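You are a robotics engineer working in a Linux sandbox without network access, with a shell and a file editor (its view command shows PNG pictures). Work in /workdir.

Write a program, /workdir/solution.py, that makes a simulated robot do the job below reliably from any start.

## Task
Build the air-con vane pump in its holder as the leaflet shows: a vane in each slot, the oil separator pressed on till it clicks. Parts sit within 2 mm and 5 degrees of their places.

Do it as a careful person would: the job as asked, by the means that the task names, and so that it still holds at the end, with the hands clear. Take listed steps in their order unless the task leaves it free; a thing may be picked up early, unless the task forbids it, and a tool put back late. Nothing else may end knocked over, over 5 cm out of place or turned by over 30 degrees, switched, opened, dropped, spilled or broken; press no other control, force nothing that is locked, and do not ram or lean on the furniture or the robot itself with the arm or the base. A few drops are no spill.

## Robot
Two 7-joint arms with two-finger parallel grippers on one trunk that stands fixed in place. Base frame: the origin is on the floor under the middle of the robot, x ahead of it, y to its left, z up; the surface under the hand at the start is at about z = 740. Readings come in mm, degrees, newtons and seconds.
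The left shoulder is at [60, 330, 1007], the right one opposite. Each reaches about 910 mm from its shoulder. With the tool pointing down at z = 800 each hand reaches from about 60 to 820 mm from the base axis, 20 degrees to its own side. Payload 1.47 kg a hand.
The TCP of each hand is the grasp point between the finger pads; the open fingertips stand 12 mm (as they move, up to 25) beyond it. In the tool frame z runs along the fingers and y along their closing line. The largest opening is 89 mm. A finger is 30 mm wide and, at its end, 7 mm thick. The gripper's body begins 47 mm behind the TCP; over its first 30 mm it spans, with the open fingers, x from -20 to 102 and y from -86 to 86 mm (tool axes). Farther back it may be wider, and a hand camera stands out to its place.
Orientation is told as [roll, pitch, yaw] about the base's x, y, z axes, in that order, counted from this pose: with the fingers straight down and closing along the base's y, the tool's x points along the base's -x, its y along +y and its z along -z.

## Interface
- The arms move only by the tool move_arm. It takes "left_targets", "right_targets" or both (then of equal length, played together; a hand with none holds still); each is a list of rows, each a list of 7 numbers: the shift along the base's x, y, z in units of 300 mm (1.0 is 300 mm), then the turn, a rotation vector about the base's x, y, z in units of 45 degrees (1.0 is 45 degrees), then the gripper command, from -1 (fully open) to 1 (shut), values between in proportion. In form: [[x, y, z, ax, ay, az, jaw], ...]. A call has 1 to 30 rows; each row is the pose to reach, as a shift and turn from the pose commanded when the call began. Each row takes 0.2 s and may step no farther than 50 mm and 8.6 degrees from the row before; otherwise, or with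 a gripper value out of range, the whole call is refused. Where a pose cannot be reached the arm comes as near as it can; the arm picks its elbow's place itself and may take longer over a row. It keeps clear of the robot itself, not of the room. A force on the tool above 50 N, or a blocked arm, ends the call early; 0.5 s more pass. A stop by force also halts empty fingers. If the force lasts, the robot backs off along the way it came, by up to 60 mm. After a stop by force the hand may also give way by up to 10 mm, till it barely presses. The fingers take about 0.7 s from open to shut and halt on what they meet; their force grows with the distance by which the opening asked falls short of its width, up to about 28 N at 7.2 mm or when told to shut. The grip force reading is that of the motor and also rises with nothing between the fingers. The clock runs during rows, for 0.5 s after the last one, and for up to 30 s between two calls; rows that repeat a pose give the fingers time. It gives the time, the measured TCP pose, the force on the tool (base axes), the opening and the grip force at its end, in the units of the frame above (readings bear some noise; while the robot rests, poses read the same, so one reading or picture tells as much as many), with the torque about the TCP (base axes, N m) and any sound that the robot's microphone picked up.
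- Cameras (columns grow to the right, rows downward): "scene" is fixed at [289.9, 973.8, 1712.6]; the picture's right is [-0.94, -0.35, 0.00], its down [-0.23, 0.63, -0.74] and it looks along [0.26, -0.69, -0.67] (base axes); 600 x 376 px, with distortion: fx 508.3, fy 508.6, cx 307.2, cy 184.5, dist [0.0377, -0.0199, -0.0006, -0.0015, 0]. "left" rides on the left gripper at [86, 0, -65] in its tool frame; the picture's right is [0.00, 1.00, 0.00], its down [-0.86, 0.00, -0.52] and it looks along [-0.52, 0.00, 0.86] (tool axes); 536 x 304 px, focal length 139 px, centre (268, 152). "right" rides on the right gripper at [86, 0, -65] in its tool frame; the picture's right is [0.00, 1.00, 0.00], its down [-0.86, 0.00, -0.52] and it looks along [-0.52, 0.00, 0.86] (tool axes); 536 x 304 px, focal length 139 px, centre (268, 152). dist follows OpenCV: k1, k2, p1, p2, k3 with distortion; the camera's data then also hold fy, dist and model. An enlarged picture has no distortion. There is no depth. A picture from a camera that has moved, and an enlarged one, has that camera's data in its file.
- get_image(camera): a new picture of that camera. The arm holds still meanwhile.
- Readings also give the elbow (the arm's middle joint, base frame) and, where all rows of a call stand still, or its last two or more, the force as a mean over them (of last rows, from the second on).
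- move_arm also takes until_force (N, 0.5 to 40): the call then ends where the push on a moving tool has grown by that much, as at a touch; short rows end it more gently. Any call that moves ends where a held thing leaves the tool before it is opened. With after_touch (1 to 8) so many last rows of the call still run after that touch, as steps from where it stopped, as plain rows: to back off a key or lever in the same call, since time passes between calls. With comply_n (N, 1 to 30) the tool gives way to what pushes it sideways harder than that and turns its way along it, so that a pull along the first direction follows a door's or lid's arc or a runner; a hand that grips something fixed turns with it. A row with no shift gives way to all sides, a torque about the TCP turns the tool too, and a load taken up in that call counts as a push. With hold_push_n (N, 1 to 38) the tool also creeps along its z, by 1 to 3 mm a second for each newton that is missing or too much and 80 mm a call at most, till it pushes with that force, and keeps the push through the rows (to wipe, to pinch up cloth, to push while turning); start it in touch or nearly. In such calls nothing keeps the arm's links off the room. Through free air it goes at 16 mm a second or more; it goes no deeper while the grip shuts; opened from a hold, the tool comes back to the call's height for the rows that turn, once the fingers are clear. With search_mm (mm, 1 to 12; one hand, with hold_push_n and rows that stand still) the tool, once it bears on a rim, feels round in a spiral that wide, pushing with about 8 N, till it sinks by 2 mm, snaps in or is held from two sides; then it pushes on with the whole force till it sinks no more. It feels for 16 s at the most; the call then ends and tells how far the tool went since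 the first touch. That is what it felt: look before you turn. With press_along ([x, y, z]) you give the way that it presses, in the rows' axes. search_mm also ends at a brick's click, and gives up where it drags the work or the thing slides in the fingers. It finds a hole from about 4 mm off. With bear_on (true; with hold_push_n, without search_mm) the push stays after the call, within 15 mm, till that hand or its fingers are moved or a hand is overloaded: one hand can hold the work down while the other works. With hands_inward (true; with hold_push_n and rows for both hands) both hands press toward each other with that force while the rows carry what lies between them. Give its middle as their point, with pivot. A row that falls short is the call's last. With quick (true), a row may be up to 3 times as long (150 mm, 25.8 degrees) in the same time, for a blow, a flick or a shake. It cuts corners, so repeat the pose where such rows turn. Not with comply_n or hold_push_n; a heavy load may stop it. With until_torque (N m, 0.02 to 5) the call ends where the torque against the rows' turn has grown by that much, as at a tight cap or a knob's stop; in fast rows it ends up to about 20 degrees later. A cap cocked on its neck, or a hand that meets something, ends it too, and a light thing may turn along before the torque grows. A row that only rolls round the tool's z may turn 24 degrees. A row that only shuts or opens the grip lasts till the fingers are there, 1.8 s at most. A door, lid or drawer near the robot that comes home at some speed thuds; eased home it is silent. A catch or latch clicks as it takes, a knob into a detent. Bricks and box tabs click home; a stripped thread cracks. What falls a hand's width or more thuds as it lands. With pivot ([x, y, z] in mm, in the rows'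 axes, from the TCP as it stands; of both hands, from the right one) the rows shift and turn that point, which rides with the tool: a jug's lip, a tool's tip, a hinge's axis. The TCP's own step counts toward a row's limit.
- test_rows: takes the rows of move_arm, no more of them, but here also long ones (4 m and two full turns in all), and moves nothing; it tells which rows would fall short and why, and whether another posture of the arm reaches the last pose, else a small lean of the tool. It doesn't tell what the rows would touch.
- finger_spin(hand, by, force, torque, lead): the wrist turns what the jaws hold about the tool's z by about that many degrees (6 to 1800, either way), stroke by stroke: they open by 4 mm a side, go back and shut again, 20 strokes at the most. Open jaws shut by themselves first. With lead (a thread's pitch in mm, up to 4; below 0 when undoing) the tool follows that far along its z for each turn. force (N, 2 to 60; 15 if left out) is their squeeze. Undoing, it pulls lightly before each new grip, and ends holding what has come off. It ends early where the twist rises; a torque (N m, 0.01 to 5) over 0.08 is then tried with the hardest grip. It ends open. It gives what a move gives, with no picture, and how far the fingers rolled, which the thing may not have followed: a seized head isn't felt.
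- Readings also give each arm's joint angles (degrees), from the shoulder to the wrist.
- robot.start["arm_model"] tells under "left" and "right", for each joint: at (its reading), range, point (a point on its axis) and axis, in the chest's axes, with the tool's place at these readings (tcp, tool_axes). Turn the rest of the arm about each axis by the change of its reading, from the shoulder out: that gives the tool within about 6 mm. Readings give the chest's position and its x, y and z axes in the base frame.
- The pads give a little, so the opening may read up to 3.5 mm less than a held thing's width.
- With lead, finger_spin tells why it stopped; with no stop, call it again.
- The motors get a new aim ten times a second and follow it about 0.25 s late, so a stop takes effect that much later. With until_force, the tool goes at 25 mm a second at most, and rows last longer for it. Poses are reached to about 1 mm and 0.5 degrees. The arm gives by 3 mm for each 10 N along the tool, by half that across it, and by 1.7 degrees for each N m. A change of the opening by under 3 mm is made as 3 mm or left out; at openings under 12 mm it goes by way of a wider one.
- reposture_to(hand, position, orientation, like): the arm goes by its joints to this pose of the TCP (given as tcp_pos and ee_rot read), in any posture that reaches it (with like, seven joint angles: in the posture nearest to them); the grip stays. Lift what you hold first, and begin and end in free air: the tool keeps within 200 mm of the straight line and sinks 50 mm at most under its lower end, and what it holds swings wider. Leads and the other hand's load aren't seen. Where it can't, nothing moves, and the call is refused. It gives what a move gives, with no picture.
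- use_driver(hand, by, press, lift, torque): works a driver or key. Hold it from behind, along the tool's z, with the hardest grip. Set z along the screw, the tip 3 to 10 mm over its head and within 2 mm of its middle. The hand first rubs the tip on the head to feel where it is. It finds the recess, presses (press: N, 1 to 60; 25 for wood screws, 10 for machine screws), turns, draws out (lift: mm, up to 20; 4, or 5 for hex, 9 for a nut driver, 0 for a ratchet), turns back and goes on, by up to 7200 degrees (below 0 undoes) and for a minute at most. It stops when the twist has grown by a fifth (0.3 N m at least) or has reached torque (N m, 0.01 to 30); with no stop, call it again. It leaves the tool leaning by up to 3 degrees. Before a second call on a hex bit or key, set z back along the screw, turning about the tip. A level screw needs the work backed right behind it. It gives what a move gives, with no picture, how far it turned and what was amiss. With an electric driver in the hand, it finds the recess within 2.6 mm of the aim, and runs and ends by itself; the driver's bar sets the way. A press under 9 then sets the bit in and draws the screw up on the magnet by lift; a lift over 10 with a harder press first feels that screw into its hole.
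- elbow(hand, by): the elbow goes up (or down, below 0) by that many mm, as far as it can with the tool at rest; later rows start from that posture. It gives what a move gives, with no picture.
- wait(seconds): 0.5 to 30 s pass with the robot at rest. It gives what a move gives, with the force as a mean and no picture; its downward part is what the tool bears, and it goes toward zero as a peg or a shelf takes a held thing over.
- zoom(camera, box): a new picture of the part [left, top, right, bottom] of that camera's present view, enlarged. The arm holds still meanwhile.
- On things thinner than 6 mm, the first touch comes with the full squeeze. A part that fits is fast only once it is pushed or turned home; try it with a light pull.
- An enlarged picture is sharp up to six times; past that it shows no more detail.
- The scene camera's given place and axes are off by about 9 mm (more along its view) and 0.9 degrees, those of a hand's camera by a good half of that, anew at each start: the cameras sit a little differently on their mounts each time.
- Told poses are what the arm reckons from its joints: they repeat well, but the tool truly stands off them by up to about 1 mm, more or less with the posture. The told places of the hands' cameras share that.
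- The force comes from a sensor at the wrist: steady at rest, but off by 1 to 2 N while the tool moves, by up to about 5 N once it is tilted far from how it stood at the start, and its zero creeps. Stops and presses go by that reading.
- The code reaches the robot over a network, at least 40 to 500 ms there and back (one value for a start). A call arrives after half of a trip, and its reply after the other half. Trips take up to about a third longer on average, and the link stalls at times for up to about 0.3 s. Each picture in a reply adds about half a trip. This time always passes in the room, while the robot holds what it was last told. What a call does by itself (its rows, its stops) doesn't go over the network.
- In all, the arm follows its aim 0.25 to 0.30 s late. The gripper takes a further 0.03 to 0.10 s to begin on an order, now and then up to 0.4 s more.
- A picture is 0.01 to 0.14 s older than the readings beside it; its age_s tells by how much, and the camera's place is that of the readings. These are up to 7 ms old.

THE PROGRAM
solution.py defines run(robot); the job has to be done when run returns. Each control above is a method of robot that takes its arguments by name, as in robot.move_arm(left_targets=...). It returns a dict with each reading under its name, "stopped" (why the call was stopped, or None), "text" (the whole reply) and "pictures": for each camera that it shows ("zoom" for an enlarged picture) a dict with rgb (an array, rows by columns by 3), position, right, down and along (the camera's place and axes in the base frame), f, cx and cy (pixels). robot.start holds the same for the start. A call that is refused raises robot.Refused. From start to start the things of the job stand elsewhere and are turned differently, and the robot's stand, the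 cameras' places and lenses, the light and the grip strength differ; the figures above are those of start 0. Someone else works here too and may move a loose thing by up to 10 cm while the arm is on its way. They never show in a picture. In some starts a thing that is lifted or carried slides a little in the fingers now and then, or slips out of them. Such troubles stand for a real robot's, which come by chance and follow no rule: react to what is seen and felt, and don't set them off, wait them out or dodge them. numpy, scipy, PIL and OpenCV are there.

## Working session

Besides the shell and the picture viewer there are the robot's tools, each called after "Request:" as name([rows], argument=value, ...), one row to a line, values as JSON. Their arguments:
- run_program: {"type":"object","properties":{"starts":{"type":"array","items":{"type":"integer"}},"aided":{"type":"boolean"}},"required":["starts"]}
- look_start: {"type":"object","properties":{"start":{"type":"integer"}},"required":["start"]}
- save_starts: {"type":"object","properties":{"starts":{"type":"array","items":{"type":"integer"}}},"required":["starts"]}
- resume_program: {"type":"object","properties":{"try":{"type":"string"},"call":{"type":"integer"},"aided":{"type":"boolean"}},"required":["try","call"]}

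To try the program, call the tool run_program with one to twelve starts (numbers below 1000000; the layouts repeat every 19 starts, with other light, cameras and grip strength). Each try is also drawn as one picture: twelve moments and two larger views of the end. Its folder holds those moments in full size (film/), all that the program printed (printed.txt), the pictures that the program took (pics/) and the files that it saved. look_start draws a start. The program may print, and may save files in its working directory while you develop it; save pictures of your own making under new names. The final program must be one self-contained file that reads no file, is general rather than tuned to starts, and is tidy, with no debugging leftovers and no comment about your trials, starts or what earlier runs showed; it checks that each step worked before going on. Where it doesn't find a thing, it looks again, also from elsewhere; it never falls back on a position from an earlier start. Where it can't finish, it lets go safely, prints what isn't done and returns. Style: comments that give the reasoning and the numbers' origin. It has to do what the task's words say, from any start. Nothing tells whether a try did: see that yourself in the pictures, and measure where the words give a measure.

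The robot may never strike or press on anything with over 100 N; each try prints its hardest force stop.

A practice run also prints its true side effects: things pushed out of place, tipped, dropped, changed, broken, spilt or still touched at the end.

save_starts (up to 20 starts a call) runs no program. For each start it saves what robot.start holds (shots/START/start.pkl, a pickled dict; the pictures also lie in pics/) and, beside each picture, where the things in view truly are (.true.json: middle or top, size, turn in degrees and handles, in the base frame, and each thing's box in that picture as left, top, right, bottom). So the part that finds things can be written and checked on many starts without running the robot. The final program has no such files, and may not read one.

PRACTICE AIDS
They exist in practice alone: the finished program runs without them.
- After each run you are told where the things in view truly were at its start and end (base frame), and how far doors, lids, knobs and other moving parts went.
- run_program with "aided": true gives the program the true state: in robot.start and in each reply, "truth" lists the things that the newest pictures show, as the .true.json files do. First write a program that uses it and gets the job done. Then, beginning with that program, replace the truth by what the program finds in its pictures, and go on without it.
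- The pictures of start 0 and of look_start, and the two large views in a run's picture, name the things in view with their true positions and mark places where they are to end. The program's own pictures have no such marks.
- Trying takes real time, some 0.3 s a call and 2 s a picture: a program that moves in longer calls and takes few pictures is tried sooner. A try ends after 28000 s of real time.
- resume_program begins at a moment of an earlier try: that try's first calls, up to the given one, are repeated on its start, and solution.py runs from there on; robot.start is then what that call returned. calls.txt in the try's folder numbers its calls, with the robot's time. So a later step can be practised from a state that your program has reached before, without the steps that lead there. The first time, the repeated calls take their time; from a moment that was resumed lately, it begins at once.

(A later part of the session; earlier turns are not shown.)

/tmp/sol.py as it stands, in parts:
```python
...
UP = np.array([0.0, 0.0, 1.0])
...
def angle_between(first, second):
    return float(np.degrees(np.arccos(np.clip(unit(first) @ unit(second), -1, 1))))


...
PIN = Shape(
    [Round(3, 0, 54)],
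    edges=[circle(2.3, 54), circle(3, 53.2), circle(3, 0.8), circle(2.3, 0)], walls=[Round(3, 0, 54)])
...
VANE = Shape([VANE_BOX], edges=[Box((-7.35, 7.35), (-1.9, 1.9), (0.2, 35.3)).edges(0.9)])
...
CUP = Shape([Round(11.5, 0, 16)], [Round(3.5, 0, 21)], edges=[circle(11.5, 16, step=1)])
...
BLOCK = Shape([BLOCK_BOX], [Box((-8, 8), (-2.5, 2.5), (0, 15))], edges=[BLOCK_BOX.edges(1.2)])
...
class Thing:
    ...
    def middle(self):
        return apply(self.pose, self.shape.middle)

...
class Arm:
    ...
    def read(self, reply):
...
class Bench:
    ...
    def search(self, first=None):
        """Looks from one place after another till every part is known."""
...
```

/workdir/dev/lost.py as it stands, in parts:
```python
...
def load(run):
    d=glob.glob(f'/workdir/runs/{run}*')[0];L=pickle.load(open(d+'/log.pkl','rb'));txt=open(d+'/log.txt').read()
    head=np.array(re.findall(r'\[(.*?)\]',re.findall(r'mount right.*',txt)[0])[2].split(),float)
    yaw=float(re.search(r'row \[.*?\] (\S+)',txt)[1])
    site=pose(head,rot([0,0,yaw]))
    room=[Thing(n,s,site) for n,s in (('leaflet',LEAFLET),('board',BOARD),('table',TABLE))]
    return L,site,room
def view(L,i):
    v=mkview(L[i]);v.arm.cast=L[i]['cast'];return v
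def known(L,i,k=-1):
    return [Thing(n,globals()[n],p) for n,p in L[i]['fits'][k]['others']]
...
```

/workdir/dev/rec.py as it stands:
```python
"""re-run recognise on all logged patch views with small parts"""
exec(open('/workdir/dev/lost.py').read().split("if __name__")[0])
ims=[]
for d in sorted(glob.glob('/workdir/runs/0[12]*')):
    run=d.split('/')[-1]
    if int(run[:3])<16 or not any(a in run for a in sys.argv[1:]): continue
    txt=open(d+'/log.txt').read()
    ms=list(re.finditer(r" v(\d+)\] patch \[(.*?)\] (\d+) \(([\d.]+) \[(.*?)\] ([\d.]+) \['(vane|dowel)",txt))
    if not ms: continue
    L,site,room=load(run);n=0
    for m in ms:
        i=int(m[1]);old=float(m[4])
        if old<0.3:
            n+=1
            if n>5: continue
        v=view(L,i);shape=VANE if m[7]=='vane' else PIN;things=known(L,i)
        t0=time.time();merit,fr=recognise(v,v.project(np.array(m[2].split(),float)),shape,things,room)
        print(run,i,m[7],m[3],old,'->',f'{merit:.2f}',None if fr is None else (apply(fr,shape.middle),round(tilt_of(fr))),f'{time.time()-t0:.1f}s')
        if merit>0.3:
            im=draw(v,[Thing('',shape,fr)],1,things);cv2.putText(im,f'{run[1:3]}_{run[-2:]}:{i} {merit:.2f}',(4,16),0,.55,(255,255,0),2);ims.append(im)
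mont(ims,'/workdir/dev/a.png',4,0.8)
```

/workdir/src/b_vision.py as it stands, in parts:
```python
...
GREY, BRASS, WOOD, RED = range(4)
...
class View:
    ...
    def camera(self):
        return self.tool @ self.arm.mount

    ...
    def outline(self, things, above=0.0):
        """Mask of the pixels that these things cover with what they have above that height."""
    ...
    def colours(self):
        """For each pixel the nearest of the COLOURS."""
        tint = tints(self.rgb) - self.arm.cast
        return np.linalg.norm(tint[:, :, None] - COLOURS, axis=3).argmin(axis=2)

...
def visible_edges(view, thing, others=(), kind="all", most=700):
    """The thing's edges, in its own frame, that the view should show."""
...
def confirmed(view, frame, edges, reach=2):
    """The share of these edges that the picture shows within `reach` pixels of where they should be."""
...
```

View /workdir/dev/a.png

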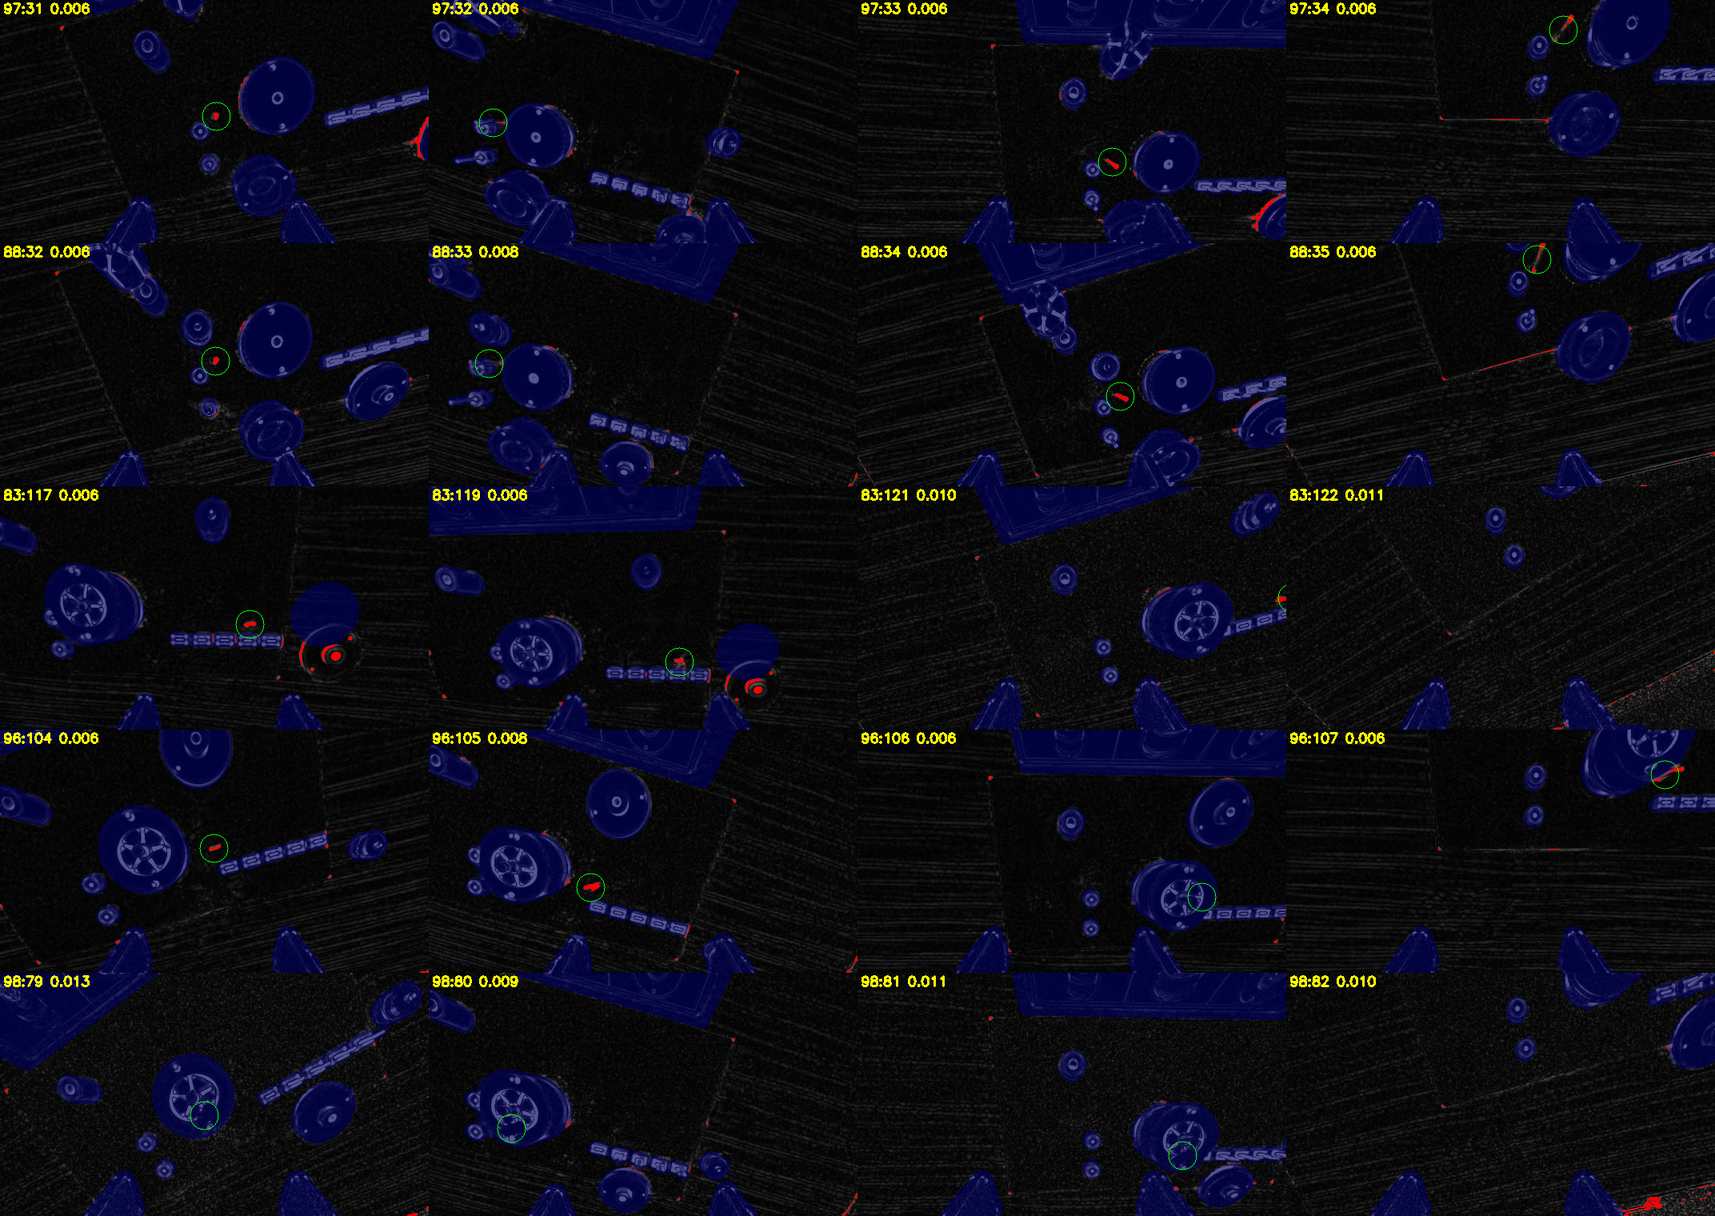

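```bash
cd /workdir && sed -i 's/int(run\[:3\])<16/int(run[:3])<19/' dev/rec.py && python3 dev/rec.py 0
```

```text
019_start86 51 vane 240 0.93 -> 0.95 (array([626.64, -73.38, 753.87]), 90) 1.3s
019_start86 56 vane 94 0.91 -> 0.95 (array([577.64,  -0.13, 759.35]), 90) 1.3s
019_start86 65 vane 88 0.88 -> 0.90 (array([461.55,  39.13, 747.35]), 90) 1.3s
020_start88 69 vane 79 0.35 -> 0.48 (array([ 518.2 , -127.22,  791.02]), 0) 1.8s
020_start88 73 vane 63 0.54 -> 0.55 (array([ 520.64, -112.59,  759.35]), 90) 1.7s
020_start94 69 vane 72 0.93 -> 0.93 (array([ 559.73, -213.4 ,  769.52]), 0) 1.2s
021_start83 41 dowel 163 0.66 -> 0.66 (array([462.32, -88.4 , 742.67]), 90) 1.1s
021_start83 80 vane 292 0.96 -> 0.96 (array([ 607.33, -130.08,  753.85]), 90) 1.2s
021_start83 86 vane 271 0.91 -> 0.91 (array([497.04, -38.47, 753.83]), 90) 1.3s
021_start83 93 vane 190 0.9 -> 0.90 (array([504.76, -41.85, 753.86]), 90) 1.3s
021_start83 106 vane 273 0.91 -> 0.91 (array([ 603.97, -140.72,  753.86]), 90) 1.3s
021_start83 118 vane 2840 0.18 -> 0.19 (array([ 528.77, -422.48,  741.85]), 90) 1.2s
021_start83 120 vane 2241 0.19 -> 0.19 (array([ 524.2 , -418.94,  747.29]), 90) 1.3s
021_start83 124 vane 2666 0.15 -> 0.15 (array([ 522.15, -423.02,  741.85]), 90) 1.2s
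021_start83 128 vane 2024 0.17 -> 0.18 (array([ 522.8 , -418.63,  741.85]), 90) 1.3s
021_start83 130 vane 1541 0.01 -> 0.01 (array([ 525.77, -431.36,  741.87]), 90) 1.2s
021_start83 134 vane 37 0.5 -> 0.89 (array([ 574.55, -274.63,  769.48]), 0) 1.2s
021_start83 157 vane 31 0.5 -> 0.89 (array([ 574.39, -275.6 ,  769.48]), 0) 1.2s
021_start83 180 vane 36 0.49 -> 0.90 (array([ 574.32, -274.41,  769.48]), 0) 1.3s
021_start83 203 vane 45 0.55 -> 0.90 (array([ 574.11, -275.61,  769.48]), 0) 1.2s
021_start83 209 vane 62 0.8 -> 0.80 (array([ 578.21, -111.1 ,  759.3 ]), 90) 1.4s
021_start88 41 dowel 364 0.0 -> 0.68 (array([478.15, 202.95, 742.75]), 90) 1.2s
021_start88 42 dowel 252 0.03 -> 0.74 (array([480.04, -20.93, 742.76]), 90) 1.1s
021_start88 44 dowel 36 0.0 -> 0.68 (array([650.79, 313.64, 742.78]), 90) 1.0s
021_start88 57 dowel 356 0.0 -> 0.67 (array([478.04, 231.03, 743.22]), 90) 1.2s
021_start88 58 dowel 256 0.0 -> 0.73 (array([474.46, -19.99, 754.72]), 90) 1.1s
021_start88 71 dowel 30 0.31 -> 0.79 (array([596.12, 125.71, 778.99]), 0) 0.9s
021_start88 103 dowel 30 0.94 -> 0.94 (array([595.81, 126.3 , 779.  ]), 0) 0.8s
021_start96 40 dowel 33 0.29 -> 0.78 (array([708.98, 147.  , 778.93]), 0) 0.9s
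021_start96 43 dowel 204 0.08 -> 0.08 (array([987.43, 386.36, 742.76]), 90) 0.8s
021_start96 44 dowel 32 0.54 -> 0.92 (array([708.62, 147.45, 778.91]), 0) 0.9s
021_start96 80 vane 259 0.98 -> 0.98 (array([617.77, -54.39, 753.82]), 90) 1.3s
021_start96 92 vane 208 0.91 -> 0.91 (array([513.84, -62.35, 741.82]), 90) 1.3s
021_start96 109 vane 34 0.45 -> 0.90 (array([683.52,   5.31, 769.47]), 0) 1.1s
021_start96 111 vane 185 0.3 -> 0.36 (array([986.3 , 376.13, 747.27]), 90) 1.2s
021_start96 113 vane 96 0.43 -> 0.43 (array([995.18, 314.12, 747.52]), 90) 1.2s
021_start96 127 vane 42 0.46 -> 0.91 (array([683.79,   5.43, 769.47]), 0) 1.2s
021_start96 129 vane 192 0.3 -> 0.37 (array([985.97, 375.87, 747.28]), 90) 1.2s
021_start96 131 vane 115 0.41 -> 0.41 (array([1001.31,  314.53,  747.99]), 92) 1.3s
021_start96 136 vane 35 0.36 -> 0.90 (array([683.76,   6.1 , 769.44]), 0) 1.2s
021_start96 148 vane 38 0.46 -> 0.91 (array([683.7 ,   5.11, 769.47]), 0) 1.2s
021_start96 150 vane 206 0.3 -> 0.35 (array([986.25, 376.64, 747.27]), 90) 1.2s
021_start96 152 vane 112 0.36 -> 0.36 (array([996.08, 314.44, 747.97]), 88) 1.3s
021_start96 155 vane 55 0.0 -> 0.43 (array([567.7 ,   0.14, 759.31]), 90) 1.8s
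021_start96 169 vane 37 0.45 -> 0.91 (array([683.36,   5.17, 769.47]), 0) 1.2s
021_start96 171 vane 181 0.29 -> 0.34 (array([986.37, 376.18, 747.26]), 90) 1.3s
021_start96 173 vane 110 0.37 -> 0.37 (array([995.54, 314.3 , 747.8 ]), 91) 1.2s
021_start96 176 vane 31 0.0 -> 0.52 (array([568.32,  99.8 , 759.6 ]), 90) 1.8s
021_start96 188 vane 40 0.45 -> 0.91 (array([683.48,   5.3 , 769.47]), 0) 1.2s
021_start96 192 vane 116 0.36 -> 0.36 (array([995.07, 314.34, 747.68]), 91) 1.3s
021_start97 40 dowel 292 0.0 -> 0.65 (array([472.56, 267.37, 754.78]), 90) 1.1s
021_start97 41 dowel 222 0.0 -> 0.67 (array([479.59,  24.61, 742.76]), 90) 1.1s
021_start97 55 dowel 286 0.0 -> 0.70 (array([472.59, 257.08, 755.16]), 90) 1.1s
021_start97 56 dowel 184 0.0 -> 0.66 (array([479.96,  11.9 , 742.57]), 90) 1.1s
021_start97 70 dowel 163 0.0 -> 0.60 (array([478.4 , 306.86, 742.79]), 90) 1.1s
021_start98 40 dowel 32 0.74 -> 0.75 (array([585.58, 126.18, 778.8 ]), 0) 0.9s
021_start98 45 dowel 174 0.38 -> 0.38 (array([616.7 , 121.21, 754.64]), 90) 0.8s
021_start98 47 dowel 80 0.79 -> 0.78 (array([617.71, 121.54, 754.64]), 90) 0.9s
021_start98 205 vane 34 0.0 -> 0.45 (array([534.19, -63.39, 742.25]), 89) 1.8s
021_start99 40 dowel 173 0.53 -> 0.53 (array([623.65, 102.89, 754.79]), 90) 0.9s
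```

View /workdir/dev/a.png

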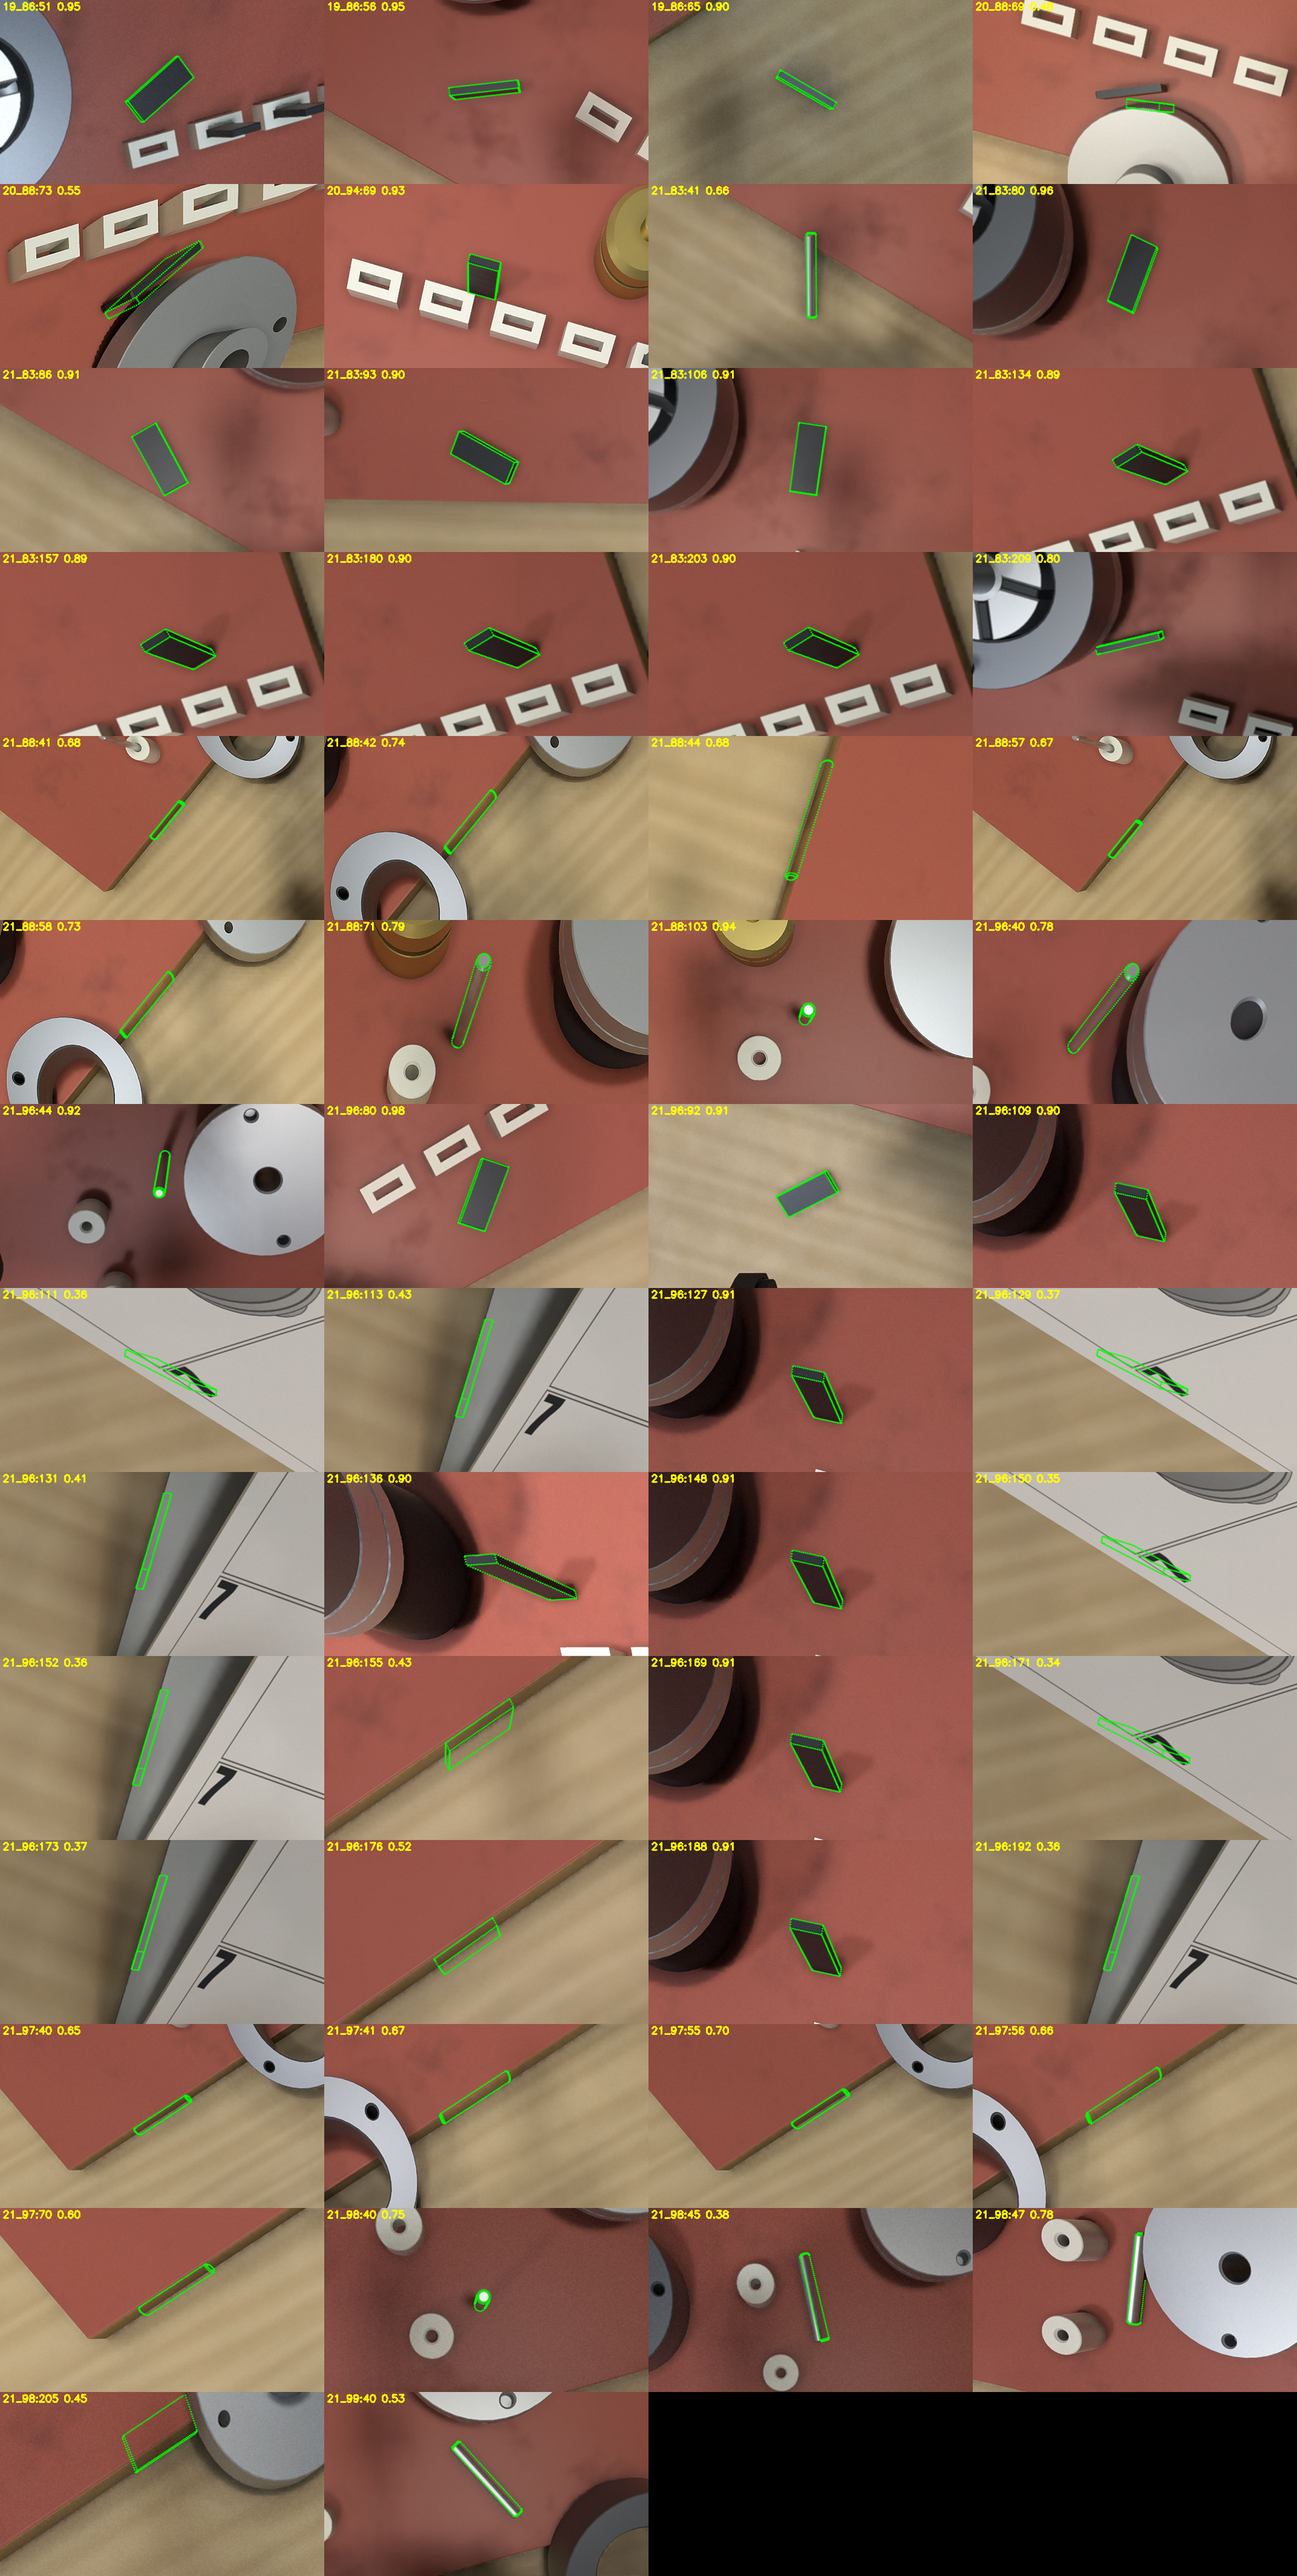

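```bash
cd /workdir && cat > dev/holders.py <<'E'
exec(open('/workdir/dev/lost.py').read().split("if __name__")[0])
rows=[]
for d in sorted(glob.glob('/workdir/runs/02[01]*')):
    run=d.split('/')[-1];L,site,room=load(run);txt=open(d+'/log.txt').read()
    for m in re.finditer(r" v(\d+)\] measure (vane|dowel).*?\] ([\d.]+)\n(.*)\n(.*)\n(.*)",txt):
        i=int(m[1]);f=L[i]['fits']
        if f[0]['before'][0][0] not in('CUP','BLOCK'): continue
        v=view(L,i);shape=VANE if m[2]=='vane' else PIN
        part=Thing('',shape,f[1]['after']);others=known(L,i,1)
        grey=v.rgb.mean(axis=2);own=v.colours()==GREY
        dark=own&(grey<np.median(grey))
        cov=v.outline([part],above=772);hold=v.outline([t for t in others if t.shape in(CUP,BLOCK)])
        e=visible_edges(v,part,others);top=confirmed(v,part.pose,e[e[:,2]>22])
        white=np.percentile(grey[hold],80)
        ray=part.middle()-v.camera()[:3,3]
        nxt=' '.join(m.groups()[3:])
        state='full' if re.search(r'gripped \w+( pin)? \d [3-7]',nxt) else 'EMPTY' if re.search(r'gripped \w+( pin)? \d 0',nxt) else 'look'
        rows.append((m[2],state,run[-2:],i,float(m[3]),top,own[cov].mean(),dark[cov].mean(),(own&(grey<0.5*white))[cov].mean(),(grey<0.3*white)[cov].mean(),angle_between(ray,-UP)))
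for k in('vane','dowel'):
    a=np.array([r[4:] for r in rows if r[:2]==(k,'full')]);print(k,len(a),'\nmin',a.min(0),'\np5',np.percentile(a,5,axis=0),'\nmed',np.median(a,0))
    for r in rows:
        if r[0]==k and r[1]!='full': print(*r[:4],np.array(r[4:]))
E
python3 dev/holders.py
```

```text
vane 65 
min [ 0.81  0.88  0.44  0.43  0.43  0.41 19.08] 
p5 [ 0.83  0.91  0.53  0.48  0.48  0.64 23.52] 
med [ 0.88  0.98  0.9   0.84  0.85  0.84 29.35]
vane look 88 67 [ 0.34  0.3   0.46  0.    0.    0.   18.22]
vane look 91 56 [ 0.9   0.95  0.91  0.9   0.9   0.92 28.06]
vane look 94 63 [ 0.2   0.08  0.22  0.    0.    0.   31.26]
vane look 83 78 [ 0.48  0.29  0.52  0.    0.    0.   18.13]
vane look 83 84 [ 0.45  0.3   0.52  0.    0.    0.   17.75]
vane EMPTY 83 90 [ 0.59  0.52  0.42  0.16  0.17  0.35 29.19]
vane look 83 104 [ 0.45  0.31  0.52  0.    0.    0.   17.86]
vane look 83 116 [ 0.45  0.3   0.53  0.    0.    0.   18.25]
vane look 83 137 [0.79 0.78 0.13 0.   0.   0.16 0.64]
vane look 83 139 [ 0.4   0.3   0.56  0.    0.    0.   18.22]
vane look 83 160 [0.81 0.78 0.16 0.   0.   0.16 0.46]
vane look 83 162 [ 0.42  0.3   0.51  0.    0.    0.   18.32]
vane look 83 183 [0.78 0.76 0.16 0.   0.   0.16 0.37]
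vane look 83 185 [ 0.42  0.29  0.56  0.    0.    0.   17.82]
vane look 83 206 [ 0.42  0.3   0.52  0.    0.01  0.   18.15]
vane look 96 78 [ 0.36  0.29  0.53  0.    0.    0.   18.24]
vane look 96 88 [0.78 0.52 0.15 0.   0.   0.12 0.16]
vane look 96 90 [ 0.24  0.11  0.29  0.    0.    0.   27.98]
vane look 96 103 [ 0.45  0.29  0.53  0.    0.    0.   18.36]
vane look 96 119 [0.83 0.63 0.16 0.01 0.   0.16 0.3 ]
vane look 96 121 [ 0.4   0.33  0.56  0.    0.02  0.19 17.72]
vane look 96 138 [0.78 0.53 0.16 0.   0.   0.14 0.35]
vane look 96 140 [0.82 0.65 0.18 0.01 0.01 0.16 0.18]
vane look 96 142 [ 0.45  0.32  0.52  0.    0.    0.   17.72]
vane look 96 159 [0.83 0.64 0.17 0.   0.   0.15 0.14]
vane look 96 161 [0.84 0.69 0.15 0.01 0.01 0.16 0.25]
vane look 96 163 [ 0.47  0.31  0.52  0.    0.    0.   17.91]
vane look 96 180 [0.8  0.63 0.16 0.01 0.01 0.15 0.22]
vane look 96 182 [ 0.46  0.32  0.56  0.    0.01  0.15 17.79]
vane look 98 78 [ 0.26  0.13  0.26  0.    0.    0.   29.53]
vane look 98 104 [ 0.28  0.13  0.24  0.    0.    0.   30.  ]
vane look 98 130 [ 0.28  0.14  0.25  0.    0.    0.   30.03]
vane look 98 156 [ 0.24  0.12  0.26  0.    0.    0.   29.92]
vane look 98 182 [ 0.27  0.13  0.26  0.    0.    0.   29.63]
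vane look 98 209 [ 0.26  0.13  0.26  0.    0.    0.   29.83]
dowel 34 
min [ 0.71  0.72  0.12  0.    0.    0.   22.52] 
p5 [ 0.74  0.77  0.13  0.    0.    0.   23.55] 
med [ 0.85  0.89  0.42  0.1   0.02  0.   29.75]
dowel look 83 31 [ 0.81  0.87  0.6   0.    0.03  0.   24.16]
dowel look 83 39 [ 0.23  0.19  0.37  0.04  0.05  0.46 30.63]
dowel look 88 31 [ 0.26  0.21  0.37  0.05  0.06  0.21 29.35]
dowel look 88 47 [ 0.27  0.19  0.    0.    0.    0.04 28.21]
dowel look 88 66 [ 0.28  0.21  0.    0.    0.    0.04 28.16]
dowel look 88 84 [ 0.26  0.18  0.    0.    0.    0.05 28.06]
dowel look 88 101 [ 0.26  0.18  0.    0.    0.    0.05 28.04]
dowel look 96 35 [ 0.25  0.16  0.37  0.08  0.06  0.01 31.01]
dowel look 97 30 [ 0.26  0.19  0.36  0.06  0.03  0.01 31.23]
dowel look 97 45 [ 0.26  0.19  0.36  0.06  0.04  0.01 31.22]
dowel look 97 60 [ 0.25  0.2   0.37  0.06  0.04  0.01 30.94]
dowel look 97 77 [ 0.25  0.23  0.36  0.05  0.04  0.01 31.04]
dowel look 97 94 [ 0.25  0.2   0.36  0.05  0.03  0.01 31.  ]
dowel look 97 109 [ 0.27  0.2   0.36  0.05  0.04  0.01 30.89]
dowel look 97 124 [ 0.27  0.21  0.36  0.05  0.03  0.01 30.95]
dowel look 97 141 [ 0.23  0.19  0.35  0.05  0.04  0.01 31.25]
dowel look 97 157 [ 0.25  0.19  0.37  0.06  0.03  0.   31.14]
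dowel look 97 172 [ 0.26  0.19  0.36  0.06  0.04  0.01 31.13]
dowel look 97 187 [ 0.26  0.18  0.36  0.05  0.03  0.01 30.91]
dowel look 98 38 [ 0.25  0.16  0.61  0.02  0.04  0.   17.95]
dowel look 98 43 [ 0.2   0.12  0.41  0.06  0.05  0.   27.97]
dowel look 99 38 [ 0.23  0.14  0.59  0.    0.01  0.   18.11]
```

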